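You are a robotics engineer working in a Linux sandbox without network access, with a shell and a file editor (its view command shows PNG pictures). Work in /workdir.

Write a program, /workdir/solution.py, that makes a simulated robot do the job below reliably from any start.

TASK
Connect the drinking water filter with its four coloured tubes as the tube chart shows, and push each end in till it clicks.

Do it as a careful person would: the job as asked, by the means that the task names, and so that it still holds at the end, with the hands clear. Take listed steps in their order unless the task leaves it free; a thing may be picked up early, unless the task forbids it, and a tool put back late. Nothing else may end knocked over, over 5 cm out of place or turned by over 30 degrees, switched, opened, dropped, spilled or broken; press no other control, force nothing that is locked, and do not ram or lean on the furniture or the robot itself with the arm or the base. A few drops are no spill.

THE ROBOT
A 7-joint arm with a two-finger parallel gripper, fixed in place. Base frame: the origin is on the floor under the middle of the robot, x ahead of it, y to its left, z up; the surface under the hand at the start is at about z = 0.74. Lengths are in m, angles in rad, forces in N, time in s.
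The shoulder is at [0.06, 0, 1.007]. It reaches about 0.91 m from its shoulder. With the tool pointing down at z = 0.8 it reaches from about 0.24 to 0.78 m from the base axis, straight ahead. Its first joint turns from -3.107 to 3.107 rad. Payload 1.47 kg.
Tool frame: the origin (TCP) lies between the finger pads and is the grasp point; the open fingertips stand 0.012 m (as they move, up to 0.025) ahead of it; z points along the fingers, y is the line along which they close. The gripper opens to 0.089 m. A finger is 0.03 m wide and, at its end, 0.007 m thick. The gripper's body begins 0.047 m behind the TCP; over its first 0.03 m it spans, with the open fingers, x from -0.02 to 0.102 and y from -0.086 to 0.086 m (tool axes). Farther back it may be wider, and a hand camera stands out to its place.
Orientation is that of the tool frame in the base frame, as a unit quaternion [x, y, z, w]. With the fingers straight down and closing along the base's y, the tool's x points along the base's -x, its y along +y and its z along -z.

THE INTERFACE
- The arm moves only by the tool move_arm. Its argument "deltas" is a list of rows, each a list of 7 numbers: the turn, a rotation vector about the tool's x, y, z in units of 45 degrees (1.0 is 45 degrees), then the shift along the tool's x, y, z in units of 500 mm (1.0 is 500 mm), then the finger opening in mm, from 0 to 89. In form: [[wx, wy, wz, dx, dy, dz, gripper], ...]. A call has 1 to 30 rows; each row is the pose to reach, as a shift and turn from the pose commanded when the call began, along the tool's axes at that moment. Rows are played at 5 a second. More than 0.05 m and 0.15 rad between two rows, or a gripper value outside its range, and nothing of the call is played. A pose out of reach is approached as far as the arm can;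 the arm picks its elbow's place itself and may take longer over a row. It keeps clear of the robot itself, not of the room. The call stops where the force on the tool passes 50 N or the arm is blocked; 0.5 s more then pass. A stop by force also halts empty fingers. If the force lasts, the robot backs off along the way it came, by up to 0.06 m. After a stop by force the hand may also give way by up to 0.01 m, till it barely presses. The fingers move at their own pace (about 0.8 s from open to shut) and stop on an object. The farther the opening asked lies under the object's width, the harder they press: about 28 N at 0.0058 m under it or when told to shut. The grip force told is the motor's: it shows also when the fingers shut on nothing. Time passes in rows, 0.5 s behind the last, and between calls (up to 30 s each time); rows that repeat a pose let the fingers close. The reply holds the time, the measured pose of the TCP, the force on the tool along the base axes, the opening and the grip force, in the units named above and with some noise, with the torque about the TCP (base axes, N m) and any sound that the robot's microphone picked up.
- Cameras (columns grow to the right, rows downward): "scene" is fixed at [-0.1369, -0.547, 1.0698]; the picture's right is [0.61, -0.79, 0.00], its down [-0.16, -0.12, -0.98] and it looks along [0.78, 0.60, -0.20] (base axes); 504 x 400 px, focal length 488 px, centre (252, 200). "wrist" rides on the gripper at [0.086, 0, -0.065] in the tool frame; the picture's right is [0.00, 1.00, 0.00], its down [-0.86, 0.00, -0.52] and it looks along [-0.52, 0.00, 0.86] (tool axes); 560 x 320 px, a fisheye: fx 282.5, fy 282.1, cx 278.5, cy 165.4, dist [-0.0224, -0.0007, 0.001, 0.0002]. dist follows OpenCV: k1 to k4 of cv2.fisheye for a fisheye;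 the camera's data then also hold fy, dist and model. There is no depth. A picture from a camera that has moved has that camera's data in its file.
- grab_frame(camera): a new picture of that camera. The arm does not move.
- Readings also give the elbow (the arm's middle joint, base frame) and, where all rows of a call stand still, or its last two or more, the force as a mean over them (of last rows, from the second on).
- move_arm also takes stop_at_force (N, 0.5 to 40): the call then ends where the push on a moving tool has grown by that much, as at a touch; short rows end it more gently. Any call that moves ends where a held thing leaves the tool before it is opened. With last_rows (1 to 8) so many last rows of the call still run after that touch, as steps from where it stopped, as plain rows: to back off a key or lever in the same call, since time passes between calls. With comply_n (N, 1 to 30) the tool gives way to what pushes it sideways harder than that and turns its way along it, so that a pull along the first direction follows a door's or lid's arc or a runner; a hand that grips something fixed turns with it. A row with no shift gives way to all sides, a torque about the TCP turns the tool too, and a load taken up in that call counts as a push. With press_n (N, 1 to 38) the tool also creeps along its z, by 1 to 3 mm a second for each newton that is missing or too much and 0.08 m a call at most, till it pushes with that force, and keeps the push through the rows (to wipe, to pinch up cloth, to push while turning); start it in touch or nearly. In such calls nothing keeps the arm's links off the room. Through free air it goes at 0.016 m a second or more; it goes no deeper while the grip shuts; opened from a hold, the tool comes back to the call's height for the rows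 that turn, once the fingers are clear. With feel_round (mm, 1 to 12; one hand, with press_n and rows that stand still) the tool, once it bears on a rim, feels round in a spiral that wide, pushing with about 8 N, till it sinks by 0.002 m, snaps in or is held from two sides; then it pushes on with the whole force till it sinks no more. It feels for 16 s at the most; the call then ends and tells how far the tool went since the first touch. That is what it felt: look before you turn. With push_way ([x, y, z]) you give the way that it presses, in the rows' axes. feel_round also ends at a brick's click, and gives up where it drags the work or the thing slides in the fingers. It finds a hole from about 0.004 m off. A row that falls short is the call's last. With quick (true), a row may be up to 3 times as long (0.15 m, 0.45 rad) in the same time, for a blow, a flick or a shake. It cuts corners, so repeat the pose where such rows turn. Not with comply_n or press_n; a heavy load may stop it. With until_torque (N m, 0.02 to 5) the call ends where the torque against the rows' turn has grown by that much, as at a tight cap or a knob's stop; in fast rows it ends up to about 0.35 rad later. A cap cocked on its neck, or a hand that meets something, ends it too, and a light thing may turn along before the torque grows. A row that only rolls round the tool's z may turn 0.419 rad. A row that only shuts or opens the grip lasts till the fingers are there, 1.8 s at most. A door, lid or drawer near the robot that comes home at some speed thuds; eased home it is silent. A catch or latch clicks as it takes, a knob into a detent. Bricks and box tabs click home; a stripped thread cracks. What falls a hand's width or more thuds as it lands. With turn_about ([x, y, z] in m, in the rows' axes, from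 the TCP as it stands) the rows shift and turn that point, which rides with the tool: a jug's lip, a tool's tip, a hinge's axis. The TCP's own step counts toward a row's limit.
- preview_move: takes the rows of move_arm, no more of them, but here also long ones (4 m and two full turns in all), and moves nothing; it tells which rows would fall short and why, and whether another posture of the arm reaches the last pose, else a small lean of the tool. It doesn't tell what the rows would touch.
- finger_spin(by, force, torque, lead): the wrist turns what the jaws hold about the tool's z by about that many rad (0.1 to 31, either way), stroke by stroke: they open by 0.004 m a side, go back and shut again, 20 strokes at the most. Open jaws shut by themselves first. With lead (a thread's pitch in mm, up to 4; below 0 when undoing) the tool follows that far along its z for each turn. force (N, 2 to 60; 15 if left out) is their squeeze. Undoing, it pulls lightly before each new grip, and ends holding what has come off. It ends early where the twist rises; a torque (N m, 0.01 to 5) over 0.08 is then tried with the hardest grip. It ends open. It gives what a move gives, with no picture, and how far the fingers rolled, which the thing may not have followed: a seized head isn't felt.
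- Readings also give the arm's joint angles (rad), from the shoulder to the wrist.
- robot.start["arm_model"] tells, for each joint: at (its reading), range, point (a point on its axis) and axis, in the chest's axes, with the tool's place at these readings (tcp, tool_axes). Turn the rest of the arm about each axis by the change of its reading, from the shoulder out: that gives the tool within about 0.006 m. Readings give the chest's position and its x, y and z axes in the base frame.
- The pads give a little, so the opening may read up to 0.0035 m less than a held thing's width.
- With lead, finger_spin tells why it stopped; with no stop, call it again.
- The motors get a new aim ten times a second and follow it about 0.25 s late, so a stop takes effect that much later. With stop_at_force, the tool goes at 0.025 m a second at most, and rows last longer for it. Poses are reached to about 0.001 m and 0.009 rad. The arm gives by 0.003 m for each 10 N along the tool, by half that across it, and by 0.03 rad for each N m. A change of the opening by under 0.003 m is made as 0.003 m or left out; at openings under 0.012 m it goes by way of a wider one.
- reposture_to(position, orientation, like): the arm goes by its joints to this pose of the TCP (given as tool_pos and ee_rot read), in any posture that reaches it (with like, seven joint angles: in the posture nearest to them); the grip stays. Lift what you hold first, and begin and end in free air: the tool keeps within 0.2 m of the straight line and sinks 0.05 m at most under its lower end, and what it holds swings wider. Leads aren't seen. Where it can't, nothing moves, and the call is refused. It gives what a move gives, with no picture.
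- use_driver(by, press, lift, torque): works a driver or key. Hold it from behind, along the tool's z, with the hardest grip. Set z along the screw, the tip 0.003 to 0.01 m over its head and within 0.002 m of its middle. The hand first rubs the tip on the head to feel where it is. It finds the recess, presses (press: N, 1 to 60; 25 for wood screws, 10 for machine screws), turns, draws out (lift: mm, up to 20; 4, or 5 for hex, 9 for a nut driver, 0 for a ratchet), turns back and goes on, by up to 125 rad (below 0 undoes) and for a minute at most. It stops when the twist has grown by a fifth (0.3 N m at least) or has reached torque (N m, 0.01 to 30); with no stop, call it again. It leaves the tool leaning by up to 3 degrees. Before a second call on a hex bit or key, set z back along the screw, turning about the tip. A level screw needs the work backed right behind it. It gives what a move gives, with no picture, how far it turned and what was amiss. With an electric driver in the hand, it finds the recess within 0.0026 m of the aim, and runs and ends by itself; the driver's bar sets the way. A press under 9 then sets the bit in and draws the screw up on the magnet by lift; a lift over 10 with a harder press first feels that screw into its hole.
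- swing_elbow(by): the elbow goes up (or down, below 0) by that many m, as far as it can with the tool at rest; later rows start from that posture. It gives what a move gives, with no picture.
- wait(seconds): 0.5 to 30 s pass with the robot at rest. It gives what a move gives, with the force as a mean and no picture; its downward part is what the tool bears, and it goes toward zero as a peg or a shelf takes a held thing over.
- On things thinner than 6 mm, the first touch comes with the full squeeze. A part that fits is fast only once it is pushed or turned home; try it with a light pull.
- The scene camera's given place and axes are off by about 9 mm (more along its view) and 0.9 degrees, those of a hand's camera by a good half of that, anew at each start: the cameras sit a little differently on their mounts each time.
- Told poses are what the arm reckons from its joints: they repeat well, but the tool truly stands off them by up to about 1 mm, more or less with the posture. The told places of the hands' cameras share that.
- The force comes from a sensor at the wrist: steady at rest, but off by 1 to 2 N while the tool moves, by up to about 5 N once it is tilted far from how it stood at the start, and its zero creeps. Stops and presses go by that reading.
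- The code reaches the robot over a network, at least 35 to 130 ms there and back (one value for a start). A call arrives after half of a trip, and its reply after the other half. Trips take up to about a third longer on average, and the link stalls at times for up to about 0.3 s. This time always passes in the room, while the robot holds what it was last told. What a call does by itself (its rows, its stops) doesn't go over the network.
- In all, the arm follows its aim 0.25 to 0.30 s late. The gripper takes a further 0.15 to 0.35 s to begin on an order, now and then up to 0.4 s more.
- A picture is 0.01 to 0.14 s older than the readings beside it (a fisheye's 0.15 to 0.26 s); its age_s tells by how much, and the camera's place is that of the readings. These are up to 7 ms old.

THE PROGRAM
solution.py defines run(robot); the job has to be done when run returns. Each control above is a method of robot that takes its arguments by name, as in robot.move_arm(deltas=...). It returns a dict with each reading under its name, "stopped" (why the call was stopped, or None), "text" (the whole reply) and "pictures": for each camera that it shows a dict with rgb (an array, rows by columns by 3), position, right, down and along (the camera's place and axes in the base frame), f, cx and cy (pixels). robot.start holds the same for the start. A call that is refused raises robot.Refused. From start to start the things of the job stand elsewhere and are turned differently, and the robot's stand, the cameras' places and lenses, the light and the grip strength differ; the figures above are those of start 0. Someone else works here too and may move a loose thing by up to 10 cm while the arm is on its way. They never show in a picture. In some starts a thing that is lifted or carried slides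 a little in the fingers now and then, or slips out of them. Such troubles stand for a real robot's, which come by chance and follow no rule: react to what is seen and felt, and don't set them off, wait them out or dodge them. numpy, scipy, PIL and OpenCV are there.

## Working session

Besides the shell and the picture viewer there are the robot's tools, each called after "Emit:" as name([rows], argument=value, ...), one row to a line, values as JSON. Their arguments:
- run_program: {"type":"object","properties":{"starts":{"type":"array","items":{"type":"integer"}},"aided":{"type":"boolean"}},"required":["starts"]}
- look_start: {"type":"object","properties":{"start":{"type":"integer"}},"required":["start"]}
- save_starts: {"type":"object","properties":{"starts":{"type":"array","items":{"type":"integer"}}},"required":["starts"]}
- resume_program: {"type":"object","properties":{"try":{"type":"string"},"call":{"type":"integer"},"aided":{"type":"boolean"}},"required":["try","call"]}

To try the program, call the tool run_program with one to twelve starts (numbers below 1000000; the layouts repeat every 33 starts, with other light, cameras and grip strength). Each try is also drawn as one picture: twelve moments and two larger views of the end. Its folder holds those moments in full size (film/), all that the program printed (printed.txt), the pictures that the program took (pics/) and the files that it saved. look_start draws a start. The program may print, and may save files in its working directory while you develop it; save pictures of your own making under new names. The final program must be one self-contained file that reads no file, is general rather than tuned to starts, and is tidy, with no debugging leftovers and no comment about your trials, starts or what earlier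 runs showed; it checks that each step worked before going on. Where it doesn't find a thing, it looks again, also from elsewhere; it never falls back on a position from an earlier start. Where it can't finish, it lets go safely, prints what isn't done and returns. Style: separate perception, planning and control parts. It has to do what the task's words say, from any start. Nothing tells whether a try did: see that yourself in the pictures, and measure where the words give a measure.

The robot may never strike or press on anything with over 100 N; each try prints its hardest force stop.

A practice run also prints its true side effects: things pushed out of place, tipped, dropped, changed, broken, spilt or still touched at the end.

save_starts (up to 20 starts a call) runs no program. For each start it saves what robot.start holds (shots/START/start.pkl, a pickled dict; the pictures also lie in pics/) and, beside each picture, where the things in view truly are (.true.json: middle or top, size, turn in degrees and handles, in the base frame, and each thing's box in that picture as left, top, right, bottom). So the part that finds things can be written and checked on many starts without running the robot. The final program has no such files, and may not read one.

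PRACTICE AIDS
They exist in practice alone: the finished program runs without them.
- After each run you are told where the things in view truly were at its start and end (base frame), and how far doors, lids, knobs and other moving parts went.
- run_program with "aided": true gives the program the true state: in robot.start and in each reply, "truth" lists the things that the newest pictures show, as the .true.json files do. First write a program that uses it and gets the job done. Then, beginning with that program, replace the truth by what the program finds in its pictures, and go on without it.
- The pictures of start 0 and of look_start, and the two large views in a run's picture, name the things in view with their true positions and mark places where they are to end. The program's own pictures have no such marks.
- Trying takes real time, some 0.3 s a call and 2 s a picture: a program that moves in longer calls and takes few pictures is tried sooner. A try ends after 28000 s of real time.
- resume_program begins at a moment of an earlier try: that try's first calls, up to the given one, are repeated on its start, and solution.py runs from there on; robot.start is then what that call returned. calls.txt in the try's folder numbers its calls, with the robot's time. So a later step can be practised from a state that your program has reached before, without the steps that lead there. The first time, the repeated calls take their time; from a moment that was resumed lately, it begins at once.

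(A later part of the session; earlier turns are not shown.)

```bash
cd /workdir && cat src/i_plan.py mock.py dev/dbg.py
```

```text
Grasp = namedtuple("Grasp", "cost end hold side pose approach")
Swing = namedtuple("Swing", "cost grasp around azimuth")
AZIMUTHS = np.radians(np.arange(-225, 226, 7.5))


def through(start, *goals):
    """Evenly spaced poses, all in reach, from a start through some goals."""
    poses = [pose.in_reach() for a, b in zip((start,) + goals, goals) if a.distance(b) > 1e-6 for pose in a.towards(b)]
    return poses[:-1] + [goals[-1]]


def plan_route(start, goal, room):
    """Poses that lead to a goal. Near tubes the hand only goes along its fingers or up and down, so as not to hook one.

    It stands about upright for wide turns, as the wrist may flip over otherwise.
    """
    most = 0.25 if abs(goal.angles[0] - start.angles[0]) > 0.6 else np.pi
    solid, soft = room.gaps([start, goal])
    solid_margin, soft_margin = np.minimum(solid.min(0) - 0.001, 0.03), np.minimum(soft.min(0) - 0.001, 0.035)
    best_cost, best = np.inf, None
    for height, leave, arrive in itertools.product((0.0, 0.88, 0.96, 1.03, STATION_Z), (0.0, 0.07), (0.0, 0.07)):
        near = start.backed(leave), goal.backed(arrive)
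        raised = [pose.shifted(UP * max(height - pose.position[2], 0)).levelled(most) for pose in near]
        path = through(start, near[0], *raised, near[1], goal)
        if len(path) < best_cost:
            solid, soft = room.gaps(path)
            crossing = room.gaps([raised[0].in_reach()] + through(*raised))[1].min()
            cost = (len(path) + 5000 * max((solid_margin - solid).max(), 0)
                    + 1500 * (max((soft_margin - soft).max(), 0) + max(0.03 - crossing, 0)))
            best_cost, best = min((best_cost, best), (cost, path), key=lambda option: option[0])
    return best


def plan_views(target, start, room, tilt, avoid=()):
    """Two poses that see a target from different ways, `tilt` off the vertical if they can."""
    poses = [viewpoint(target, distance, azimuth, t) for azimuth in AZIMUTHS[::2]
             for t in np.radians([-10, 5, 20, 35, 50, 62]) for distance in (0.19, 0.23, 0.28, 0.33)]
    poses = [pose for pose in poses if pose.strain() < 0.9]
    if len(poses) < 2:
        return []
    offsets = np.array([pose.at(CAMERA_AT) - target for pose in poses])
    sights = unit(offsets)
    lines = target + sights[:, None] * np.linspace(0.02, 0.19, 20)[:, None]
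    solid, soft = (gaps.min(1) for gaps in room.gaps(poses))
    cost = (3 * np.clip(1 - room.solid(lines).min(1) / 0.012, 0, 1) + 6 * np.clip(1 - soft / 0.045, 0, 2)
            + np.where((solid < 0.02) | (soft < 0.015), np.inf, 0) + 2 * (np.arccos(sights[:, 2]) - tilt) ** 2
            + 8 * np.linalg.norm(offsets, axis=1) + 0.5 * np.array([pose.strain() for pose in poses]))
    for sight in avoid:
        cost += 2 * np.clip((sights @ sight - 0.85) / 0.15, 0, 1)
    angles = np.array([pose.angles for pose in poses])
    parallax = np.arccos(np.clip(sights @ sights.T, -1, 1))
    total = (cost + 0.15 * np.abs(angles - start.angles).sum(1))[:, None] + cost + 6 * np.clip(0.75 - parallax, 0, 1)
    total += 0.3 * np.abs(angles[:, None] - angles).sum(-1)
    first, second = np.unravel_index(total.argmin(), total.shape)
    return [poses[first], poses[second]] if np.isfinite(total.min()) else []


def grasps_of(end, room, choices, failed=(), steps=36):
    """All ways to take an end that the hand has room and reach for, the best first; those like a failed pose last."""
    top = unit(np.cross(np.cross(end.axis, UP + [1e-4, 0, 0]), end.axis))
    sides = [turn(end.axis * angle) @ top for angle in np.arange(steps) * 2 * np.pi / steps]
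    options = []
    for (hold, cost), side in itertools.product(choices, sides):
        if (hold.axis[2] * end.axis + hold.back[2] * side)[2] > -0.45:
            continue
        pose = hold.on(end, side)
        approach = unit(UP * (1 - abs(end.axis[2])) - pose.frame[:, 2] * abs(end.axis[2]))
        cost += abs(pose.angles[2]) + max(pose.strain(), pose.shifted(approach * APPROACH).strain())
        cost += sum(3 * np.exp(-np.sum((other.frame - pose.frame) ** 2) / 0.3) for other in failed
                    if np.linalg.norm(other.position - pose.position) < 0.03)
        if np.isfinite(cost):
            options.append(Grasp(cost, end, hold, side, pose, approach))
    if not options:
        return []
    poses = [option.pose.shifted(option.approach * d) for option in options for d in (0.0, 0.018, APPROACH)]
    tight = room.tightness(poses).reshape(-1, 3).max(1)
    return sorted((option._replace(cost=option.cost + t) for option, t in zip(options, tight) if np.isfinite(t)),
                  key=lambda option: option.cost)


def insertion_costs(hold, top, room):
    """For each of AZIMUTHS: how hard it is to push a held end into the port at `top` from there and to leave."""
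    poses = [hold.upright(top, azimuth) for azimuth in AZIMUTHS]
    away = [pose.backed(0.06) for pose in poses]
    strain = [max(pose.strain(), other.strain(), pose.shifted(UP * 0.04).strain()) for pose, other in zip(poses, away)]
    return strain + np.maximum(room.tightness(poses, -0.004), room.tightness(away))


def swings(grasp, plug, top, costs):
    """Ways to bring a second end over to a port, round either side of the plug.

    The tube has to lead away from the hand all the way, or it winds round it, and should twist little.
    """
    def winding(angle):
        return np.clip((np.abs(angle - np.pi) - 1.6) / 0.5, 0, None) ** 2

    begin = azimuth_of(grasp.end.middle - plug.middle)
    short_way = wrap(azimuth_of(top - plug.shoulder) - begin)
    hand_turn = AZIMUTHS - grasp.pose.angles[0]
    lead = (begin + np.pi - grasp.pose.angles[0]) % (2 * np.pi)
    for around in (short_way, short_way - np.sign(short_way) * 2 * np.pi):
        total = (grasp.cost + costs + winding(lead) + winding(lead + around - hand_turn)
                 + 0.1 * (2 * around - hand_turn) ** 2 + 0.15 * np.abs(hand_turn) + 0.2 * abs(around))
        yield Swing(total.min(), grasp, around, AZIMUTHS[total.argmin()])


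def plan_second(tube, end, plug, top, room, failed=(), rough=False, known=None):
    """The best grasp of a half-connected tube's free end with its swing over to a port, or None."""
    known = {} if known is None else known
    choices, steps, tries = (SECOND_HOLDS[3:4], 18, 3) if rough else (SECOND_HOLDS, 36, 40)
    options = []
    for grasp in grasps_of(end, room.adding(tubes=[hanging_tube(tube, plug, end)]), choices, failed, steps):
        key = tuple(grasp.hold.shoulder)
        if key not in known:
            known[key] = insertion_costs(grasp.hold, top, room)
        options += [swing for swing in swings(grasp, plug, top, known[key]) if np.isfinite(swing.cost)]
    best = None
    for swing in sorted(options, key=lambda swing: swing.cost)[:tries]:
        if best and swing.cost >= best.cost:
            break
        hold, start = swing.grasp.hold, swing.grasp.pose
        path = through(start, *swing_path(hold, start, plug, top, swing))[2:]
        brushing = np.clip(1 - room.gaps(path)[1].min(1) / 0.008, 0, 3)
        if not best or swing.cost + brushing.sum() < best.cost:
            best = swing._replace(cost=swing.cost + brushing.sum())
    return best


def swing_path(hold, start, plug, top, swing):
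    """Poses that take a second end round its plug and over a port, keeping the tube off the hand."""
    around, azimuth = swing.around, swing.azimuth
    begin = hold.end(start).middle - plug.shoulder
    radius, span = max(np.linalg.norm(begin[:2]), 0.055), np.linalg.norm(top - plug.shoulder)
    arc = np.sign(around) * max(abs(around) - 0.8 * np.arccos(min(radius / span, 1)), 0)
    points = [radius * heading(azimuth_of(begin) + angle) for angle in np.linspace(0, arc, 2 + int(abs(arc) / 0.2))]
    points = np.concatenate([points, np.linspace(points[-1], top - plug.shoulder, 13)[1:]])
    progress = np.cumsum([0, *np.linalg.norm(np.diff(points, axis=0), axis=1)])
    turned = np.unwrap(np.arctan2(points[:, 1], points[:, 0]))
    turned -= turned[0]
    azimuths = start.angles[0] + turned + (azimuth - start.angles[0] - turned[-1]) * progress / progress[-1]
    azimuths = np.clip(azimuths, *sorted((start.angles[0], azimuth)))
    poses = [start.shifted(UP * 0.02)]
    for point, angle in zip(plug.shoulder + points[:-1] + UP * SWING_HEIGHT, azimuths):
        beyond = max(np.cos(angle - azimuth_of(point - SHOULDER)), 0)
        poses.append(Pose.holding(hold.shoulder, point, [angle, -hold.lean + beyond * (hold.lean + 0.1)]).in_reach())
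    return poses + [Pose.holding(hold.shoulder, top + UP * SWING_HEIGHT, [azimuth, HOVER_PITCH])]


def hanging_end(tube, top, azimuth, room):
    """Where the free end of a tube comes to rest when the other is plugged in and it hangs towards an azimuth."""
    shoulder = top + tube.aside * heading(azimuth) - UP * tube.drop
    shoulder[2] = max(shoulder[2], room.floor(shoulder) + STEM_LENGTH)
    return End(shoulder, -UP - (0.13 + 1.5 * tube.drop) * heading(azimuth))


def hanging_azimuth(hand_azimuth, side):
    """A free end hangs on the tool's +y or -y side, a little away from the hand."""
    return hand_azimuth - side * np.radians(103)


def hanging_side(view, tube, end, azimuth, room):
    """On which side of the hand a view shows the free end of a held tube: 1, -1, or 0 if it is unclear."""
    areas = [colour_near(view, tube.colour, hanging_end(tube, end.shoulder, hanging_azimuth(azimuth, side), room).middle, 0.04)
             for side in (1, -1)]
    print(" areas", np.round(np.array(areas) * 1e6))  #DBG
    return int(np.sign(areas[0] - areas[1])) if max(areas) > 3 * min(areas) + 6e-5 else 0


class FirstPlanner:
    """Chooses the port and the hand's azimuth for a tube's first end, so that its second end is easy to fetch."""

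    def __init__(self, tube, room):
        self.tube, self.room, self.later = tube, room, {}
        self.ways = np.radians(np.arange(0, 360, 15))
        for port, other in (tube.ports, tube.ports[::-1]):
            plug, known = End(room.filter.port(port), -UP), {}
            costs = np.array([self._second_cost(plug, way, room.filter.port(other), known) for way in self.ways])
            self.later[port] = 0.5 * costs + 0.25 * (np.roll(costs, 1) + np.roll(costs, -1))

    def _second_cost(self, plug, way, top, known):
        end = hanging_end(self.tube, plug.shoulder, way, self.room)
        gap = self.room.solid(end.middle + np.array([[0, 0, 0.012], [0, 0, 0.04]])).min() - SLEEVE_RADIUS
        if gap < 0.004:
            return 30.0
        plan = plan_second(self.tube, end, plug, top, self.room.adding([plug]), rough=True, known=known)
        return 20.0 if plan is None else min(plan.cost, 20.0) + 2 * max(1 - gap / 0.02, 0)

    def best(self, hold, side):
        """(cost, port, azimuth) for a held end whose tube hangs to this side."""
        plans = []
        for port, later in self.later.items():
            costs = (insertion_costs(hold, self.room.filter.port(port), self.room)
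                     + np.interp(hanging_azimuth(AZIMUTHS, side), self.ways, later, period=2 * np.pi))
            plans.append((costs.min(), port, AZIMUTHS[costs.argmin()]))
        return min(plans)


def plan_lay_down(start, room):
    """Where to lay a held tube in front of the filter, its stems across the robot's way: first and last shoulder."""
    plans = []
    for x, y, way in itertools.product((0.3, 0.33, 0.36), np.arange(-0.2, 0.21, 0.05), (-1, 1)):
        last = np.array([x, y, room.filter.table_z + LYING_HEIGHT])
        bed = last + np.array([(dx, way * dy, 0) for dx in (-0.06, 0, 0.06) for dy in np.arange(-0.26, 0.08, 0.02)])
        gap = min(room.soft(bed).min(), room.solid(bed + UP * 0.04).min() + 0.01, 0.05)
        first = last - [0, way * 0.2, 0]
        plans.append((-100 * gap + np.linalg.norm((first - start.position)[:2]) + 2 * abs(y) - 5 * x, first, last))
    return min(plans, key=lambda plan: plan[0])[1:]



def plan_first(ends, lying, room, planner, failed):
    """The best grasp for plugging a loose tube in, as (cost, grasp, side the tube will hang on), or None."""
    plans, known = [], {}
    for end in ends:
        others = [other for other in ends if other is not end]
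        rest = others[0].middle if others else lying.mean(0) if len(lying) else end.middle
        for grasp in grasps_of(end, room.adding(others), FIRST_HOLDS, failed)[:40]:
            side = 1 if (rest - end.middle) @ grasp.pose.frame[:, 1] >= 0 else -1
            key = (side, *grasp.hold.shoulder)
            if key not in known:
                known[key] = planner.best(grasp.hold, side)[0]
            plans.append((grasp.cost + known[key] + 5 * (1 - end.match), grasp, side))
    return min(plans, key=lambda plan: plan[0], default=None)


def plan_move(ends, room, failed):
    """The best grasp for just moving a tube, or None."""
    grasps = [grasp for end in ends
              for grasp in grasps_of(end, room.adding([other for other in ends if other is not end]), MOVING_HOLDS, failed)[:1]]
    return min(grasps, key=lambda grasp: grasp.cost + 5 * (1 - grasp.end.match), default=None)


def plan_piece(points, room, failed):
    """The best grasp of a lying tube between its ends, or None."""
    pieces = straight_pieces(points, room.filter.table_z + LYING_HEIGHT)
    return min((grasp for piece in pieces for grasp in grasps_of(piece, room, PIECE_HOLDS, failed, 1)),
               key=lambda grasp: grasp.cost, default=None)


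def inspection_views(filter_, side):
    """Poses that show the plugs at one end of the filter."""
    target = filter_.to_base([0.0, side * 0.14, PORT_HEIGHT + 0.01])
    return [viewpoint(target, 0.25, filter_.pose[3] + side * np.radians(azimuth), 0.85).in_reach() for azimuth in (115, 75, 145)]


def lift_path(hold, start, over, pitch):
    """Poses that raise a held end over a point, level the hand and bring it to a pitch."""
    first = start.shifted(UP * 0.025).in_reach()
    last = Pose.holding(hold.shoulder, over, [start.angles[0], pitch]).in_reach().unwound(start.angles[0])
    return through(start, first, last)


def carry_path(hold, start, goal, filter_):
    """Poses that take a hanging tube from one place to another, round the front of the filter."""
    begin, end = (filter_.to_local(hold.end(pose).shoulder) for pose in (start, goal))
    corners = [begin, [end[0], end[1], begin[2]]]
    if begin[1] * end[1] < 0:
        corners[1:1] = [[min(x, -0.16), y, begin[2]] for x, y in ((begin[0], 0.12 * np.sign(begin[1])), (end[0], 0.12 * np.sign(end[1])))]
    corners = filter_.to_base(corners)
    progress = np.cumsum([0, *np.linalg.norm(np.diff(corners, axis=0), axis=1)]) + 1e-6
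    poses = [Pose.holding(hold.shoulder, corner, start.angles + (goal.angles - start.angles) * part)
             for corner, part in zip(corners, progress / progress[-1])]
    return through(start, *[pose.unwound(pose.angles[0]) for pose in poses], goal)


def station_over(pose):
    """An easy pose high over another."""
    bearing = pose.bearing()
    place = SHOULDER + heading(bearing) * np.clip(np.linalg.norm((pose.position - SHOULDER)[:2]), 0.36, 0.46)
    return Pose([place[0], place[1], STATION_Z], [pose.angles[0], 0.0]).unwound(pose.angles[0])


def straight_push(aim, stem, force, moment, extra):
    """The next aim of a push on a stem: it yields to what would jam the stem, and presses down by `extra` more.

    The loaded arm bends up and outwards, which is made up for in advance.
    """
    out, reach = heading(aim.bearing()), np.linalg.norm((aim.position - SHOULDER)[:2])
    bending = 0.03 * np.cross(stem - aim.position, UP) - 0.0016 * reach * np.cross(UP, out)
    shift = 0.00045 * force * [1, 1, 0] - extra * (0.00026 * out + 0.00135 * reach * UP)
    tilt = 0.04 * np.sign(moment) * np.maximum(np.abs(moment) - 0.03, 0) * [1, 1, 0] - extra * bending
    return aim.turned(tilt, stem).shifted(shift)
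import sys,json,pickle,io,contextlib,time,numpy as np
from scipy.spatial.transform import Rotation as Ro
import solution as S, kin
from solution import *
class Refused(Exception): pass
class Bot:
    Refused=Refused
    def __init__(s,n,log):
        s.st=pickle.load(open(f'shots/{n}/start.pkl','rb')); s.q=np.array(s.st['joint angles']); s.t=0; s.w=0.088; s.log=log; s.calls=0; s.pics=0
        x,R,_,_=kin.fk(s.q); s.cmd=(x,R); s.start=s.reply(''); s.job=None
    def reply(s,text,stopped=None):
        x,R,_,P=kin.fk(s.q)
        return dict(t=s.t,tool_pos=x,ee_rot=Ro.from_matrix(R).as_quat(),contact_force=[0,0,0],ft_torque=[0,0,0],gripper_width=s.w,grip_force=0,stopped=stopped,text=text,elbow=P[3],**{'joint angles':s.q.copy()})
    def step(s,x,R):
        q=s.q
        for i in range(6):
            p,F,J,_=kin.fk(q); e=np.r_[x-p,cv2.Rodrigues(R@F.T)[0].ravel()]
            if np.abs(e).max()<2e-4: break
            W=np.ones(7)
            for k in range(3):
                dq=(W[:,None]*J.T)@np.linalg.solve(J@(W[:,None]*J.T)+1e-5*np.eye(6),e)*(0.5 if i==0 else 1)
                bad=(q+dq<kin.LIM[:,0])|(q+dq>kin.LIM[:,1])
                if not (bad&(W>0)).any(): break
                W[bad]=0
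            q=np.clip(q+dq,kin.LIM[:,0],kin.LIM[:,1])
        s.q=q; p,F,J,P=kin.fk(q)
        return np.linalg.norm(x-p)<0.003 and np.linalg.norm(cv2.Rodrigues(R@F.T)[0])<0.04,P
    def move_arm(s,deltas,stop_at_force=None,**o):
        x0,R0=s.cmd; s.calls+=1; s.t+=0.7; px,pR=x0,R0; poses=[]; text=''
        for r in deltas:
            x=x0+R0@np.array(r[3:6])*0.5; R=R0@turn(np.array(r[:3])*np.pi/4)
            d=np.linalg.norm(x-px); assert d<0.0501 and np.linalg.norm(cv2.Rodrigues(R@pR.T)[0])<0.151,('row too long',d)
            s.t+=max(0.2,d/0.025 if stop_at_force else 0); ok,P=s.step(x,R); px,pR=x,R; poses.append(Pose(x,hand_angles(R)))
            s.log.posture(s.q,P)
            if not ok:
                text='out of reach'; s.log.note('OOR q %s'%s.q.round(1)); px,pR=kin.fk(s.q)[:2]; break
        s.cmd=(px,pR); s.w=(0.006 if 'piece' in where(9) else 0.0167 if s.w>0.02 else s.w) if r[6]==0 else r[6]/1000; s.log.path(poses)
        return s.reply(text)
    def wait(s,seconds): s.t+=seconds; return s.reply('')
    def reposture_to(s,position,orientation,like):
        q0=s.q; s.q=np.array(like); x,R=np.array(position),Ro.from_quat(orientation).as_matrix(); p,F,_,_=kin.fk(s.q)
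        for k in np.linspace(0.1,1,10): s.step(p+(x-p)*k,turn(cv2.Rodrigues(R@F.T)[0].ravel()*k)@F)
        s.cmd=(x,R); s.t+=1+np.abs(s.q-q0).max()/0.8; s.calls+=1; s.log.reps+=1
        return s.reply('')
def where(k=2):
    f=sys._getframe(1); n=[]
    while f:
        if f.f_code.co_filename.endswith('solution.py') and f.f_code.co_name not in('play','go','feel','follow','carry','look_from','<listcomp>','run','connect','connect_all','grip'): n.append(f.f_code.co_name)
        f=f.f_back
    return '/'.join(n[::-1][:k])
class Log:
    def __init__(s): s.notes={}; s.reps=0; s.job=None; s.tube=''
    def note(s,t,key=None,val=0):
        k=(s.tube,where(),key or t[:3])
        if k not in s.notes or val>s.notes[k][0]: s.notes[k]=(val,t)
    def posture(s,q,P):
        m=np.minimum(q-kin.LIM[:,0],kin.LIM[:,1]-q)
        if m.min()<0.02: s.note('limit q%d'%(m.argmin()+1))
        if P[3][2]<1.0: s.note('elbow %.2f'%P[3][2],val=-P[3][2])
    def path(s,poses):
        j=s.job
        if not j or not j.scene: return
        w=where(); own=next((t for t in TUBES if t.colour==s.tube),None)
        room=j.scene.room(without=own if j.arm.opening==0 or 'insert' in w else None); so,sf=room.gaps(poses)
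        if so[:,PADS:].min()<0.002 or so.min()<-0.003 and 'take' not in w: s.note('solid %.0f'%(so.min()*1000),val=-so.min())
        if sf.min()<-0.002 and 'first/take' not in w and 'move_tube' not in w and 'first/lift' not in w: s.note('soft %.0f ball %d'%(sf.min()*1000,sf.min(0).argmin()),'soft',val=-sf.min())
def trial(n,seed=0,verbose=False):
    rng=np.random.default_rng(seed*100+n); log=Log(); bot=Bot(n,log); T={}
    for c in('scene','wrist'):
        for t in json.load(open(f'shots/{n}/pics/000_{c}.true.json'))['things']: T[(t['name'],tuple(t['centre']))]=t
    T=list(T.values()); f=[t for t in T if 'filter' in t['name']]
    if not f: return
    F=Filter([*f[0]['centre'][:2],0.8163,np.radians(f[0]['yaw']+90)])
    ends={t.colour:[End(np.r_[e['centre'][:2],0.7474]+heading(np.radians(e['yaw']-90))*0.0054,heading(np.radians(e['yaw']-90))) for e in T if e['name']==t.colour+' tube end'] for t in TUBES}
    job=Job(bot); log.job=job
    class V: 
        def __init__(s): s.place=job.arm.pose.at(CAMERA_AT)
        def hide(s,*a): pass
    def look(self): bot.pics+=1; return V()
    Eyes.look=look; S.search_filter=lambda v:F; S.calibrate=lambda v,r:(np.zeros(6),F); S.white_balance=lambda v,f:1
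    S.likely_places=lambda v,c,r,a:[np.mean([e.middle for e in ends[c]],0)]
    def note(self,views):
        for t in TUBES:
            if not self.plugs(t): self.lying[t]=np.concatenate([arch(*ends[t.colour],t.length)+rng.normal(size=3)*[.001,.001,0] for _ in range(4)]+[np.linspace(e.shoulder,e.shoulder-0.03*e.axis,8) for e in ends[t.colour]])
    Scene.note=note
    def find(views,c,a):
        t=next(t for t in TUBES if t.colour==c)
        if job.scene.plugs(t):
            p=job.scene.plugs(t)[0]; h=job.scene.hanging[t]; e=hanging_end(t,p.shoulder,azimuth_of(h.shoulder-p.shoulder)+rng.normal()*0.25,job.scene.room()); R=[e]
        else: R=ends[c]
        for e in R: e.match=0.85; e.views=views
        return R
    S.find_ends=find; S.fit_end=lambda v,e,c,l=None:e; S.overlap=lambda e,p:1; S.patch_of=lambda *a:0; S.colour_near=lambda *a:0; S.plug_height=S.standing_height=lambda *a:0.0; S.refit_filter=lambda v,g,r:(F,5); S.search_filter=lambda v,z=0:F
    S.dbg_end=S.dbg_move=S.dbg_state=lambda *a,**k:0; Job.dbg_held=lambda *a:0; S.fit_held=lambda v,c,e,a:e
    Job.aim_at=lambda self,port,view:F.port(port)
    def find_hole(self,top,az): self.arm.go(self.hold.upright(top+UP*0.02,az)); self.arm.go(self.hold.upright(top,az)); bot.t+=15; self.arm.clicks=1
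    Hand.find_hole=find_hole
    def lay(self,tube,room):
        h=self.hand.hold; ORIG['lay'](self,tube,room); e=h.end(self.arm.pose); e=End(np.r_[e.shoulder[:2],0.7474],e.axis*[1,1,0])
        ends[tube.colour]=[e,End(e.shoulder+np.cross(UP,e.axis)*0.044*rng.choice([-1,1]),e.axis)]
    Job.lay_down=lay
    def connect(self,tube): log.tube=tube.colour; print('\n   ',tube.colour[0],end=' '); ORIG['connect'](self,tube)
    Job.connect=connect
    out=io.StringIO(); t0=time.time()
    with contextlib.redirect_stdout(out): job.run(); job.park()
    print('==',n,'F',F.pose[:2],'t %.0f calls %d pics %d reps %d done %d cpu %.0f'%(bot.t,bot.calls,bot.pics,log.reps,len(job.scene.plugged),time.time()-t0))
    txt=out.getvalue()
    if verbose:
        import re
        txt=re.sub(r' +(areas|PLUGGED|inspect|h|push|reposture)\b.*\n','',txt); print(re.sub(' +',' ',txt.replace('\n   ','@').replace('\n',' |')).replace('@','\n  ').strip('\n'))
    else:
        for l in txt.split('\n'):
            if 'tube:' in l or ' move' in l: print('   ',l.strip())
    for k,(v,t) in log.notes.items(): print('    !',k[0],k[1],t)
ORIG=dict(lay=Job.lay_down,connect=Job.connect)
if __name__=='__main__':
    for n in sys.argv[2:]: trial(int(n),verbose=sys.argv[1]=='v')
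import pickle, sys
np.set_printoptions(suppress=True, precision=4, linewidth=200)
DBG = {"n": 0, "truth": None}
import builtins, os
_log = None if sys.argv[0].endswith('.py') and os.path.exists('mklib.sh') or sys.argv[0] in ('-', '-c') and os.path.exists('mklib.sh') else open('log.txt', 'w', buffering=1)
def print(*a, **k):
    builtins.print(*a, **k, file=_log)
    if _log and a and isinstance(a[0], str) and a[0].startswith(('Not done', 'All eight', 'Stopping')): builtins.print(*a)
def dbg_move(s, goal):
    r = s.reply
    extra = [l for l in r['text'].split('\n') if l.split(':')[0] not in ('t','mean force','tool_pos','ee_rot','contact_force','ft_torque','gripper_width','grip_force','joint angles','elbow','chest position','chest axes',"joints allow a turn about the tool's z of")]
    print('   t=%.1f' % r['t'], s.pose.position.round(4), np.degrees(s.pose.angles).round().astype(int), 'err', ((s.pose.position - goal.position) * 1000).round(1), 'F', r['contact_force'], 'T', r['ft_torque'], 'w', r['gripper_width'], 'q', np.round(r['joint angles'], 1), 'el %.2f' % r['elbow'][2], *extra)
def dbg_state(job):
    DBG['states'] = DBG.get('states', 0) + 1
    sc = job.scene
    print(' STATE', DBG['states'], 'call', DBG.get('calls'))
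    pickle.dump(dict(mount=job.eyes.mount, cast=job.eyes.cast, pose=sc.filter.pose, plugged=sc.plugged, places={t.colour: p for t, p in sc.places.items()}, hanging={t.colour: (e.shoulder, e.axis) for t, e in sc.hanging.items()}, az=job.arm.aim.angles[0]), open('state%02d.pk' % DBG['states'], 'wb'))
def dbg_pic(arm, reply, mount, cast, name=None, cam='wrist'):
    f = sys._getframe(2)
    while f.f_code.co_name in ('look_from', '<listcomp>'): f = f.f_back
    name = name or f.f_code.co_name
    print('   pic', DBG['n'] + 1, name, *[l for l in reply['text'].split('\n') if 'heard' in l]); DBG['n'] += 1; DBG['truth'] = reply.get('truth')
    pickle.dump({'pic': dict(reply['pictures'][cam]), 'p': arm.pose.position, 'R': arm.pose.frame, 'truth': reply.get('truth'), 'w': arm.width, 'mount': mount, 'cast': cast}, open('%03d_%s_%s.pkl' % (DBG['n'], name, cam), 'wb'))
def dbg_end(e, col, tag=''):
    T = [t for t in DBG['truth'] or [] if t['name'] == col + ' tube end']
    c = e.shoulder - 0.0054 * e.axis
    s = ''
    if T:
        t = min(T, key=lambda t: np.linalg.norm(t['centre'] - c)); s = 'err %s true yaw %s tilt %s' % (np.round((c - t['centre']) * 1000, 1), t.get('yaw'), t.get('tilt'))
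    print(' END', tag, col, 'm%.2f' % e.match, e.shoulder.round(4), 'az+90 %.0f' % np.degrees(wrap(np.arctan2(e.axis[1], e.axis[0]) + np.pi / 2)), 'tilt %.1f' % np.degrees(np.arccos(-e.axis[2])), s)
```

```bash
cd /workdir && cat src/b_view.py src/c_filter.py src/d_colour.py src/e_ends.py
```

```text
class View:
    """One picture with its camera's pose, corrected for the error of the camera's mount."""

    def __init__(self, picture, mount=np.zeros(6), cast=np.ones(3)):
        self.rgb, self.cast = picture["rgb"], cast
        self.clear = np.ones(self.rgb.shape[:2], np.uint8)
        self.shares, self.thicknesses = {}, {}
        left, _, right = np.linalg.svd(np.column_stack([picture[k] for k in ("right", "down", "along")]))
        self.told_axes, self.told_place = left @ right, np.array(picture["position"], float)
        self.focal = np.array([picture["f"], picture.get("fy", picture["f"])])
        self.centre = np.array([picture["cx"], picture["cy"]])
        self.dist = picture.get("dist")
        self.remount(mount)

    def remount(self, mount):
        self.place = self.told_place + self.told_axes @ mount[:3]
        self.axes = self.told_axes @ turn(mount[3:])

    def _stretch(self, angle):
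        a2, k = angle * angle, self.dist
        return 1 + a2 * (k[0] + a2 * (k[1] + a2 * (k[2] + a2 * k[3])))

    def project(self, points):
        q = (np.asarray(points) - self.place) @ self.axes
        if self.dist is None:
            return q[..., :2] / np.maximum(q[..., 2:], 1e-3) * self.focal + self.centre
        radius = np.hypot(q[..., 0], q[..., 1]) + 1e-12
        angle = np.arctan2(radius, q[..., 2])
        return q[..., :2] * (angle * self._stretch(angle) / radius)[..., None] * self.focal + self.centre

    def pixels(self, points):
        return np.rint(self.project(points)).astype(int)

    def ray(self, pixels):
        m = (np.asarray(pixels, float) - self.centre) / self.focal
        if self.dist is None:
            return unit(np.concatenate([m, np.ones_like(m[..., :1])], -1)) @ self.axes.T
        radius = np.linalg.norm(m, axis=-1) + 1e-12
        angle = radius
        for _ in range(6):
            angle = radius / self._stretch(angle)
        local = np.concatenate([m * (np.sin(angle) / radius)[..., None], np.cos(angle)[..., None]], -1)
        return local @ self.axes.T

    def on_level(self, pixels, z):
        ray = self.ray(pixels)
        return self.place + ray * ((z - self.place[2]) / np.minimum(ray[..., 2], -1e-3))[..., None]

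    def sample(self, points, image=None):
        """The picture's values where a 2-d array of points is seen."""
        uv = self.project(points).astype(np.float32)
        return cv2.remap(self.rgb if image is None else image, uv[..., 0], uv[..., 1], cv2.INTER_LINEAR)

    def plan(self, xs, ys, z, image=None):
        """The picture as a map of the level z."""
        x, y = np.meshgrid(xs, ys, indexing="ij")
        return self.sample(np.stack([x, y, np.full_like(x, z)], -1), image)

    def hide(self, centres, radii):
        """Mark what balls in front of the camera cover."""
        for uv, centre, radius in zip(self.project(centres), centres, radii):
            size = 1.2 * self.focal[0] * radius / np.linalg.norm(centre - self.place)
            cv2.circle(self.clear, (int(uv[0]), int(uv[1])), int(size) + 2, 0, -1)

    def shows(self, pixels):
        inside = np.all((pixels >= 0) & (pixels < self.clear.shape[::-1]), axis=1)
        inside[inside] = self.clear[pixels[inside, 1], pixels[inside, 0]] > 0
        return inside

    def values(self, image, points):
        """An image's values where points are seen; nan where they are hidden."""
        uv = self.pixels(points)
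        shown = self.shows(uv)
        uv[~shown] = 0
        return np.where(shown, image[uv[:, 1], uv[:, 0]], np.nan)

    def share(self, colour):
        if colour not in self.shares:
            self.shares[colour] = colour_share(cv2.GaussianBlur(self.rgb.astype(np.float32), (0, 0), 0.7) / self.cast, colour)
        return self.shares[colour]

    def thickness(self, colour):
        """Each pixel's distance from the edge of a colour."""
        if colour not in self.thicknesses:
            mask = cv2.medianBlur((self.share(colour) > 0.5).astype(np.uint8), 3)
            self.thicknesses[colour] = cv2.distanceTransform(mask, cv2.DIST_L2, cv2.DIST_MASK_PRECISE)
        return self.thicknesses[colour]

class Filter:
    """Where the filter stands: middle of the port tops, and turn about the vertical."""

    def __init__(self, pose):
        self.pose = np.array(pose, float)
        self.axes = turn(UP * self.pose[3])
        self.table_z = self.pose[2] - PORT_HEIGHT

    def port(self, name):
        return self.pose[:3] + self.axes[:, :2] @ PORTS[name]

    def to_local(self, points):
        """Points in the filter's axes, with z counted from the table."""
        return (points - [self.pose[0], self.pose[1], self.table_z]) @ self.axes

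    def to_base(self, points):
        return np.asarray(points) @ self.axes.T + [self.pose[0], self.pose[1], self.table_z]


def ring_response(grey, step):
    """How well each place of a map matches a port's bullseye; its glinting middle is left out."""
    half = int(0.0098 / step)
    radius = np.hypot(*np.mgrid[-half:half + 1, -half:half + 1]) * step
    pattern = np.where((radius < 0.0038) | ((radius > 0.0058) & (radius < 0.0082)), 0.3, 1.0)
    pattern = cv2.GaussianBlur(pattern.astype(np.float32), (0, 0), 0.0005 / step)
    mask = ((radius > 0.004) & (radius < 0.0094)).astype(np.float32)
    pattern = (pattern - pattern[mask > 0].mean()) * mask
    mean = cv2.filter2D(grey, -1, mask / mask.sum())
    spread = cv2.filter2D(grey * grey, -1, mask / mask.sum()) - mean * mean
    return cv2.filter2D(grey, -1, pattern) / np.sqrt((np.maximum(spread, 0) + 9) * mask.sum() * (pattern ** 2).sum())


def find_ring(view, near, reach):
    """Pixel of the bullseye within `reach` of a point, or None."""
    if unit(view.place - near)[2] < 0.5:
        return None
    step, rim = 0.0004, 25
    grid = np.arange(-int(reach / step) - rim, int(reach / step) + rim + 1) * step
    grey = view.plan(near[0] + grid, near[1] + grid, near[2]).astype(np.float32).mean(-1)
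    score = ring_response(grey, step)
    inner = score[rim:-rim, rim:-rim]
    i, j = np.array(np.unravel_index(inner.argmax(), inner.shape)) + rim
    if score[i, j] < 0.68 or score[i, j] < score[i - 1:i + 2, j - 1:j + 2].max():
        return None
    shift = [0.5 * (a - c) / (a - 2 * b + c - 1e-9) for a, b, c in (score[i - 1:i + 2, j], score[i, j - 1:j + 2])]
    return view.project(near + [grid[i] + shift[0] * step, grid[j] + shift[1] * step, 0.0])


def cartridge_pattern(yaw, step):
    """Brightness and tealness of the three cartridges seen from above, each with a mean of zero."""
    half = int(0.15 / step)
    grid = np.moveaxis(np.mgrid[-half:half + 1, -half:half + 1], 0, -1) * step @ turn(UP * yaw)[:2, :2]
    across, along = grid[..., 0], np.abs(grid[..., 1])
    inside = (np.abs(across) < 0.095) & (along < 0.112)
    bright, teal = np.full(across.shape, 0.3), np.zeros(across.shape)
    for row, label_bright, label_teal in ((-0.072, 0.55, 1.0), (0.0, 0.35, 0.0), (0.072, 0.45, -0.4)):
        body = (np.abs(across - row) < 0.025) & (along < 0.103)
        bright[body & ((along < 0.074) | (along > 0.088))] = 0.9
        label = body & (along < 0.066) & (across - row < 0.015)
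        bright[label], teal[label] = label_bright, label_teal
    layers = [(cv2.GaussianBlur(p, (0, 0), 1.0) - p[inside].mean()) * inside for p in (bright, teal)]
    return [(p / np.linalg.norm(p)).astype(np.float32) for p in layers], (inside / inside.sum()).astype(np.float32)


def search_filter(view, table_z=TABLE_Z):
    """The filter's rough place from the pattern of its cartridges, or None."""
    step = 0.003
    xs, ys = np.arange(0.15, 1.0, step), np.arange(-0.55, 0.6, step)
    picture = view.plan(xs, ys, table_z + 0.062, cv2.GaussianBlur(view.rgb, (0, 0), 1.2)).astype(np.float32)
    layers = (picture.mean(-1) / 255, (picture[..., 1] - picture[..., 0]) / (picture[..., :2].sum(-1) + 30))
    best_score, best_pose = 0.0, None
    for yaw in np.radians(np.arange(-60, 61, 3)):
        patterns, window = cartridge_pattern(yaw, step)
        score = 1.0
        for layer, pattern in zip(layers, patterns):
            spread = cv2.filter2D(layer * layer, -1, window) - cv2.filter2D(layer, -1, window) ** 2
            scale = np.sqrt((np.maximum(spread, 0) + 0.03 ** 2) * np.count_nonzero(window))
            score = score * np.maximum(cv2.filter2D(layer, -1, pattern) / scale, 0)
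        i, j = np.unravel_index(score.argmax(), score.shape)
        if score[i, j] > best_score:
            best_score, best_pose = score[i, j], [xs[i], ys[j], table_z + PORT_HEIGHT, yaw]
    print("search", round(float(best_score), 2), np.round(best_pose, 3))  #DBG
    return Filter(best_pose) if best_score > 0.2 else None


def sight_rings(views, unit_pose, reach):
    """(view, port, pixel) for each bullseye seen near where the filter's pose puts it."""
    sightings = [(view, name, find_ring(view, unit_pose.port(name), reach)) for view in views for name in PORTS]
    return [s for s in sightings if s[2] is not None]


def calibrate(views, rough):
    """Fit the hand camera's mount and the filter's pose to the bullseyes in several views."""
    x = np.concatenate([np.zeros(6), rough.pose])
    prior = np.array([0.005] * 3 + [0.009] * 3)
    for reach in (0.02, 0.006, 0.003):
        sightings = sight_rings(views, Filter(x[6:]), reach)
        if len(sightings) < 12:
            return None

        def misfit(x):
            for view in views:
                view.remount(x[:6])
            pose = Filter(x[6:])
            pixels = [view.project(pose.port(name)) - pixel for view, name, pixel in sightings]
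            return np.concatenate(pixels + [0.3 * x[:6] / prior, [0.3 * (pose.table_z - TABLE_Z) / 0.002]])

        x = least_squares(misfit, x, loss="cauchy", f_scale=1.0 if reach < 0.01 else 3.0, x_scale=0.001).x
        errors = np.linalg.norm(misfit(x)[:-7].reshape(-1, 2), axis=1)
    print("cal", len(errors), np.round(np.sqrt(np.mean(errors**2)), 2), np.round(errors.max(), 2), np.round(x[:6] * 1000, 1), np.round(x[6:], 4))  #DBG
    return (x[:6], Filter(x[6:])) if np.sum(errors < 1.0) >= 12 else None



def refit_filter(views, guess, reaches):
    """The filter's pose from the bullseyes seen near a guess, with how many of them agree."""
    pose, agreeing = guess, 0
    for reach in reaches:
        sightings = sight_rings(views, pose, reach)
        if not sightings:
            return guess, 0
        seen = np.array([view.on_level(pixel, guess.pose[2]) for view, _, pixel in sightings])

        def misfit(x):
            trial = Filter(guess.pose + [x[0], x[1], 0.0, x[2] / 0.15])
            return np.append((seen - [trial.port(name) for _, name, _ in sightings])[:, :2], x * [0.01, 0.01, 0.1])

        x = least_squares(misfit, np.zeros(3), loss="cauchy", f_scale=reach / 4, x_scale=0.001).x
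        pose = Filter(guess.pose + [x[0], x[1], 0.0, x[2] / 0.15])
        agreeing = int(np.sum(np.linalg.norm(misfit(x)[:-3].reshape(-1, 2), axis=1) < 0.002))
    return pose, agreeing
def white_balance(view, filter_):
    """The camera's colour cast, read off the white caps of the cartridges."""
    caps = [[(row + dx, side * y, 0.062) for y in np.linspace(0.06, 0.105, 16) for dx in (-0.01, 0.0, 0.01)]
            for row in (-0.072, 0.0, 0.072) for side in (1, -1)]
    pixels = view.sample(filter_.to_base(caps)).reshape(-1, 3).astype(float) + 1
    pixels = pixels[pixels.max(1) < 252]
    white = pixels[pixels.sum(1) >= np.percentile(pixels.sum(1), 65)]
    return np.median(white / white[:, 1:2], axis=0)


def colour_share(rgb, colour):
    """From 0 to 1: how surely white-balanced pixels have a tube's colour."""
    logs = np.log(rgb + 5.0)
    red, blue = logs[..., 0] - logs[..., 1], logs[..., 2] - logs[..., 1]
    if colour == "red":
        margin = np.minimum(red - 0.55, red + blue - 0.15) / 0.4
    elif colour == "yellow":
        margin = np.minimum((-blue - 0.42 - 0.7 * np.maximum(red, 0.15)) / 0.3, (red + 0.12) / 0.15)
    elif colour == "green":
        margin = np.minimum((-red - 0.13) / 0.25, (0.3 * red - blue - 0.03) / 0.1)
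    else:
        margin = np.minimum(blue - 0.22, blue - red - 0.3) / 0.25
    return np.clip(0.5 + margin, 0, 1).astype(np.float32)


class End:
    """A tube end: the front of its sleeve, and the way its stem points."""

    def __init__(self, shoulder, axis):
        self.shoulder, self.axis, self.match, self.views = np.array(shoulder, float), unit(axis), 0.0, []
        self.middle = self.shoulder - self.axis * SLEEVE_LENGTH / 2


def draw_end(end, place, rays, blur, spread=0.0):
    """For rays from a place: how much they show an end's colour, and whether they pass near its outline."""
    offset = place - end.shoulder
    cos = rays @ end.axis
    sin = np.sqrt(np.maximum(1 - cos * cos, 1e-4))
    aside = np.abs(rays @ np.cross(end.axis, offset)) / sin
    along = (offset @ end.axis - (rays @ offset) * cos) / (sin * sin)

    def inside(front, back, radius):
        bulge = np.sqrt(np.maximum(radius ** 2 - aside ** 2, 0)) * np.abs(cos)
        return np.minimum(radius - aside, np.minimum(front - along, along - back) * sin + bulge)

    colour = np.zeros(len(rays))
    for front, back, radius, coloured in END_PARTS[::-1 if (end.middle - place) @ end.axis < 0 else 1]:
        edge = spread if coloured else -spread
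        colour += (coloured - colour) * np.clip(0.5 + (inside(front, back, radius) + edge) / blur, 0, 1)
    return colour, inside(0.006, -0.045, SLEEVE_RADIUS + 0.004) > 0


def patch_of(view, end, colour):
    """Rays and colour of the unhidden pixels round an end, and their spacing there."""
    pixel = np.linalg.norm(end.middle - view.place) / view.focal[0]
    stride, reach = max(1, int(0.0009 / pixel)), int(0.04 / pixel)
    uv = np.mgrid[-reach:reach + 1:stride, -reach:reach + 1:stride].reshape(2, -1).T + view.project(end.middle).astype(int)
    uv = uv[view.shows(uv)]
    rays = view.ray(uv)
    near = draw_end(end, view.place, rays, pixel)[1]
    return view.place, rays[near], view.share(colour)[uv[near, 1], uv[near, 0]], 2.2 * pixel


def overlap(end, patch):
    """From 0 to 1: how well an end explains the colour round it."""
    place, rays, seen, blur = patch
    drawn = draw_end(end, place, rays, blur)[0]
    return np.minimum(drawn, seen).sum() / (np.maximum(drawn, seen).sum() + 5)


def fit_end(views, guess, colour, level=None):
    """The end that best explains the views; with a level, one that lies flat with its axis at that height."""
    end = guess
    for widen in (3.0, 1.5, 1.0):
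        patches = [patch_of(view, end, colour) for view in views]
        across = np.linalg.svd(end.axis[None])[2][1:]
        start = end

        def moved(x):
            axis = unit(start.axis + x[3:5] @ across / 0.02)
            return End(start.middle + x[:3] + axis * SLEEVE_LENGTH / 2, axis)

        def misfit(x):
            trial = moved(x)
            terms = [draw_end(trial, place, rays, blur * widen, x[5])[0] - seen for place, rays, seen, blur in patches]
            flat = [] if level is None else [(trial.middle[2] - level) / 0.0001, trial.axis[2] / 0.005]
            return np.concatenate(terms + [flat, x / 0.01, [x[5] / 0.001]])

        end = moved(least_squares(misfit, np.zeros(6), jac=lambda x: slopes(misfit, x), x_scale=0.001,
                                  max_nfev=12, ftol=1e-3).x)
    end.match, end.views = float(np.mean([overlap(end, patch_of(view, end, colour)) for view in views])), views
    return end


def lies_flat(end, level):
    return abs(end.axis[2]) < 0.1 and abs(end.middle[2] - level) < 0.003


def slopes(function, x, step=5e-5):
    here = function(x)
    return np.column_stack([(function(x + shift) - here) / step for shift in np.eye(len(x)) * step])


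def sleeve_likeness(view, colour, points):
    """From 0 to 1: whether the colour is as thick as a sleeve where the points are seen; nan where hidden."""
    radius = (view.values(view.thickness(colour), points) + 0.5) * np.linalg.norm(points - view.place, axis=1) / view.focal[0]
    return np.clip(np.minimum(radius - 0.004, 0.017 - radius) / 0.003, 0, 1)


def thick_spots(view, colour):
    """Pixels where a colour is locally at its thickest."""
    thickness = view.thickness(colour)
    peaks = (thickness >= 2.5) & (thickness >= cv2.dilate(thickness, np.ones((5, 5))))
    return np.argwhere(peaks)[:, ::-1]


def best_apart(points, scores, gap, count):
    """The best of some points that lie a gap apart."""
    chosen = []
    while len(chosen) < count and len(points):
        chosen.append(points[scores.argmax()])
        far = np.linalg.norm(points - chosen[-1], axis=1) > gap
        points, scores = points[far], scores[far]
    return chosen


def likely_axes(views, colour, spot, axes):
    """The ways a stem may point from a spot: colour runs on behind it as a tube, and stops ahead."""
    offsets = np.array([-0.042, -0.036, -0.03, -0.025, -0.008, 0.008, 0.021, 0.027])
    weights = np.array([0.5, 1.0, 1.0, 1.0, 1.0, 1.0, -0.7, -0.7])
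    points = spot + axes[:, None] * offsets[:, None]
    score = sum(view.sample(points, cv2.GaussianBlur(view.share(colour), (0, 0), 2.0)) @ weights for view in views)
    return best_apart(axes, score, 0.4, 3)


def parallax(views, point):
    """The widest angle between the lines of sight to a point."""
    sights = unit([view.place - point for view in views]).reshape(-1, 3)
    return np.arccos(np.min(sights @ sights.T, initial=1.0))


def find_ends(views, colour, allowed):
    """The ends of a colour that two or more views show, the best first."""
    depths = np.geomspace(0.08, 0.55, 260)
    points = np.concatenate([(view.place + view.ray(thick_spots(view, colour))[:, None] * depths[:, None]).reshape(-1, 3)
                             for view in views])
    points = points[allowed(points)]
    likeness = np.sort([np.nan_to_num(sleeve_likeness(view, colour, points)) for view in views], axis=0)
    agreed = likeness[-2] > 0.4
    axes = unit([v for v in itertools.product(range(-8, 9), repeat=3) if np.abs(v).max() == 8])
    ends = []
    for spot in best_apart(points[agreed], likeness.sum(0)[agreed], 0.016, 5):
        seeing = [view for view in views if sleeve_likeness(view, colour, spot[None])[0] > 0.4]
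        if parallax(seeing, spot) > 0.3:
            ends += [refined(fit_end(seeing, End(spot + axis * SLEEVE_LENGTH / 2, axis), colour), colour)
                     for axis in likely_axes(seeing, colour, spot, axes)]
    distinct = []
    for end in sorted(ends, key=lambda end: -end.match - 0.06 * len(end.views)):
        own = [view for view in end.views if not any(in_line(view, end, other) for other in distinct)]
        if end.match > MIN_MATCH and len(own) >= 2:
            distinct.append(end)
    return distinct


def in_line(view, end, other):
    return np.linalg.norm(np.cross(unit(other.middle - view.place), end.middle - view.place)) < 0.012


def refined(end, colour):
    """An end fitted again without the view that shows it worst, if that is partly blocked and can be spared."""
    matches = [overlap(end, patch_of(view, end, colour)) for view in end.views]
    rest = [view for view, match in zip(end.views, matches) if match > min(matches)]
    return fit_end(rest, end, colour) if min(matches) < MIN_MATCH and parallax(rest, end.middle) > 0.3 else end


def likely_places(views, colour, room, allowed):
    """Places worth a closer look: where an end may rest on the table or the filter."""
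    points = []
    for view in views:
        rays, depths = view.ray(thick_spots(view, colour)), 0.08
        for _ in range(12):
            depths = np.minimum(depths + room.solid(view.place + rays * np.reshape(depths, (-1, 1))) - LYING_HEIGHT, 2.0)
        points.append(view.place + rays * depths[:, None])
    points = np.concatenate(points)
    points = points[allowed(points) & (points[:, 2] < room.filter.pose[2] + 0.02)]
    score = np.nansum([sleeve_likeness(view, colour, points) - 0.45 for view in views], axis=0)
    spots = np.array(best_apart(points[score > 0.2], score[score > 0.2], 0.016, 5)).reshape(-1, 3)
    places = []
    while len(spots):
        pair = np.flatnonzero(np.linalg.norm(spots - spots[0], axis=1) < 0.08)
        places.append(spots[pair[:2]].mean(0))
        spots = np.delete(spots, pair, axis=0)
    return places


def lying_tube(views, colour, level, allowed):
    """Points on a level that have a colour in at least two views."""
    points = np.concatenate([view.on_level(np.argwhere(view.thickness(colour) > 0)[::3, ::-1], level) for view in views])
    points = np.unique(np.round(points[allowed(points)] / 0.003), axis=0) * 0.003
    votes = sum(np.nan_to_num(view.values(view.share(colour), points)) > 0.5 for view in views)
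    return points[votes >= 2]


def straight_pieces(points, level):
    """Straight pieces of a lying tube, each as a sleeve in its place would lie."""
    pieces = []
    for centre in best_apart(points, np.zeros(len(points)), 0.02, 30):
        near = points[np.linalg.norm(points - centre, axis=1) < 0.02, :2]
        if len(near) > 10:
            spreads, axes = np.linalg.eigh(np.cov(near.T))
            middle, axis = np.append(near.mean(0), level), np.append(axes[:, 1], 0.0)
            if spreads[0] < 0.0032 ** 2 and spreads[1] > 0.009 ** 2:
                pieces += [End(middle + way * axis * SLEEVE_LENGTH / 2, way * axis) for way in (1, -1)]
    return pieces


def colour_near(view, colour, spot, radius):
    """The area of a colour that a view shows round a spot."""
    rays = view.ray(np.argwhere(view.thickness(colour) > 0)[:, ::-1])
    distance = np.linalg.norm(spot - view.place)
    return np.sum(np.linalg.norm(rays * distance + view.place - spot, axis=1) < radius) * (distance / view.focal[0]) ** 2


def plug_height(view, colour, top):
    """How far a sleeve stands over a port's top, infinite where none is seen."""
    heights = np.arange(-0.003, STEM_LENGTH, 0.0005)
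    patch = patch_of(view, End(top + UP * 0.003, -UP), colour)
    matches = [overlap(End(top + UP * height, -UP), patch) for height in heights]
    print("  plug", colour, round(max(matches), 2), round(heights[np.argmax(matches)] * 1000, 1))  #DBG
    return heights[np.argmax(matches)] if max(matches) > 0.45 else np.inf


def standing_height(views, colour, top):
    """A plug's height over its port from several views: infinite if the port is empty, None if they do not tell."""
    plug = End(top + UP * 0.002, -UP)
    seeing = [view for view in views if overlap(plug, patch_of(view, plug, colour)) > 0.3]
    if parallax(seeing, top) > 0.3:
        plug = refined(fit_end(seeing, plug, colour), colour)
        print("   stand", len(plug.views), round(plug.match, 2), ((plug.shoulder - top) * 1000).round(1))  #DBG
        return plug.middle[2] - SLEEVE_LENGTH / 2 - top[2] if plug.match > 0.75 else None
    return np.inf if not seeing and any(find_ring(view, top, 0.004) is not None for view in views) else None


def fit_held(view, colour, end, across):
    """Where a held end sits, which may have slid between the pads: along its axis and `across` it."""
    strip = end.shoulder + np.arange(0.016, -0.052, -0.0003)[:, None] * end.axis
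    points = strip[:, None] + np.linspace(-0.0012, 0.0012, 3)[:, None] * np.cross(end.axis, across)
    seen, rays = view.sample(points, view.share(colour)).max(1), unit(strip - view.place)

    def misfit(x):
        trial = End(end.shoulder + x[0] * end.axis + x[1] * across, end.axis)
        return np.append(draw_end(trial, view.place, rays, 0.0012, x[2])[0] - seen, [x[1] / 0.02, x[2] / 0.0005])

    start = min(([along, aside, 0.0] for along in np.arange(-0.014, 0.015, 0.001) for aside in (-0.008, 0.0, 0.008)),
                key=lambda x: np.sum(misfit(x) ** 2))
    x = least_squares(misfit, start, jac=lambda x: slopes(misfit, x), x_scale=0.001).x
    print("  held", (x * 1000).round(1), round(np.mean(misfit(x) ** 2), 3))  #DBG
    return End(end.shoulder + x[0] * end.axis + x[1] * across, end.axis)
```

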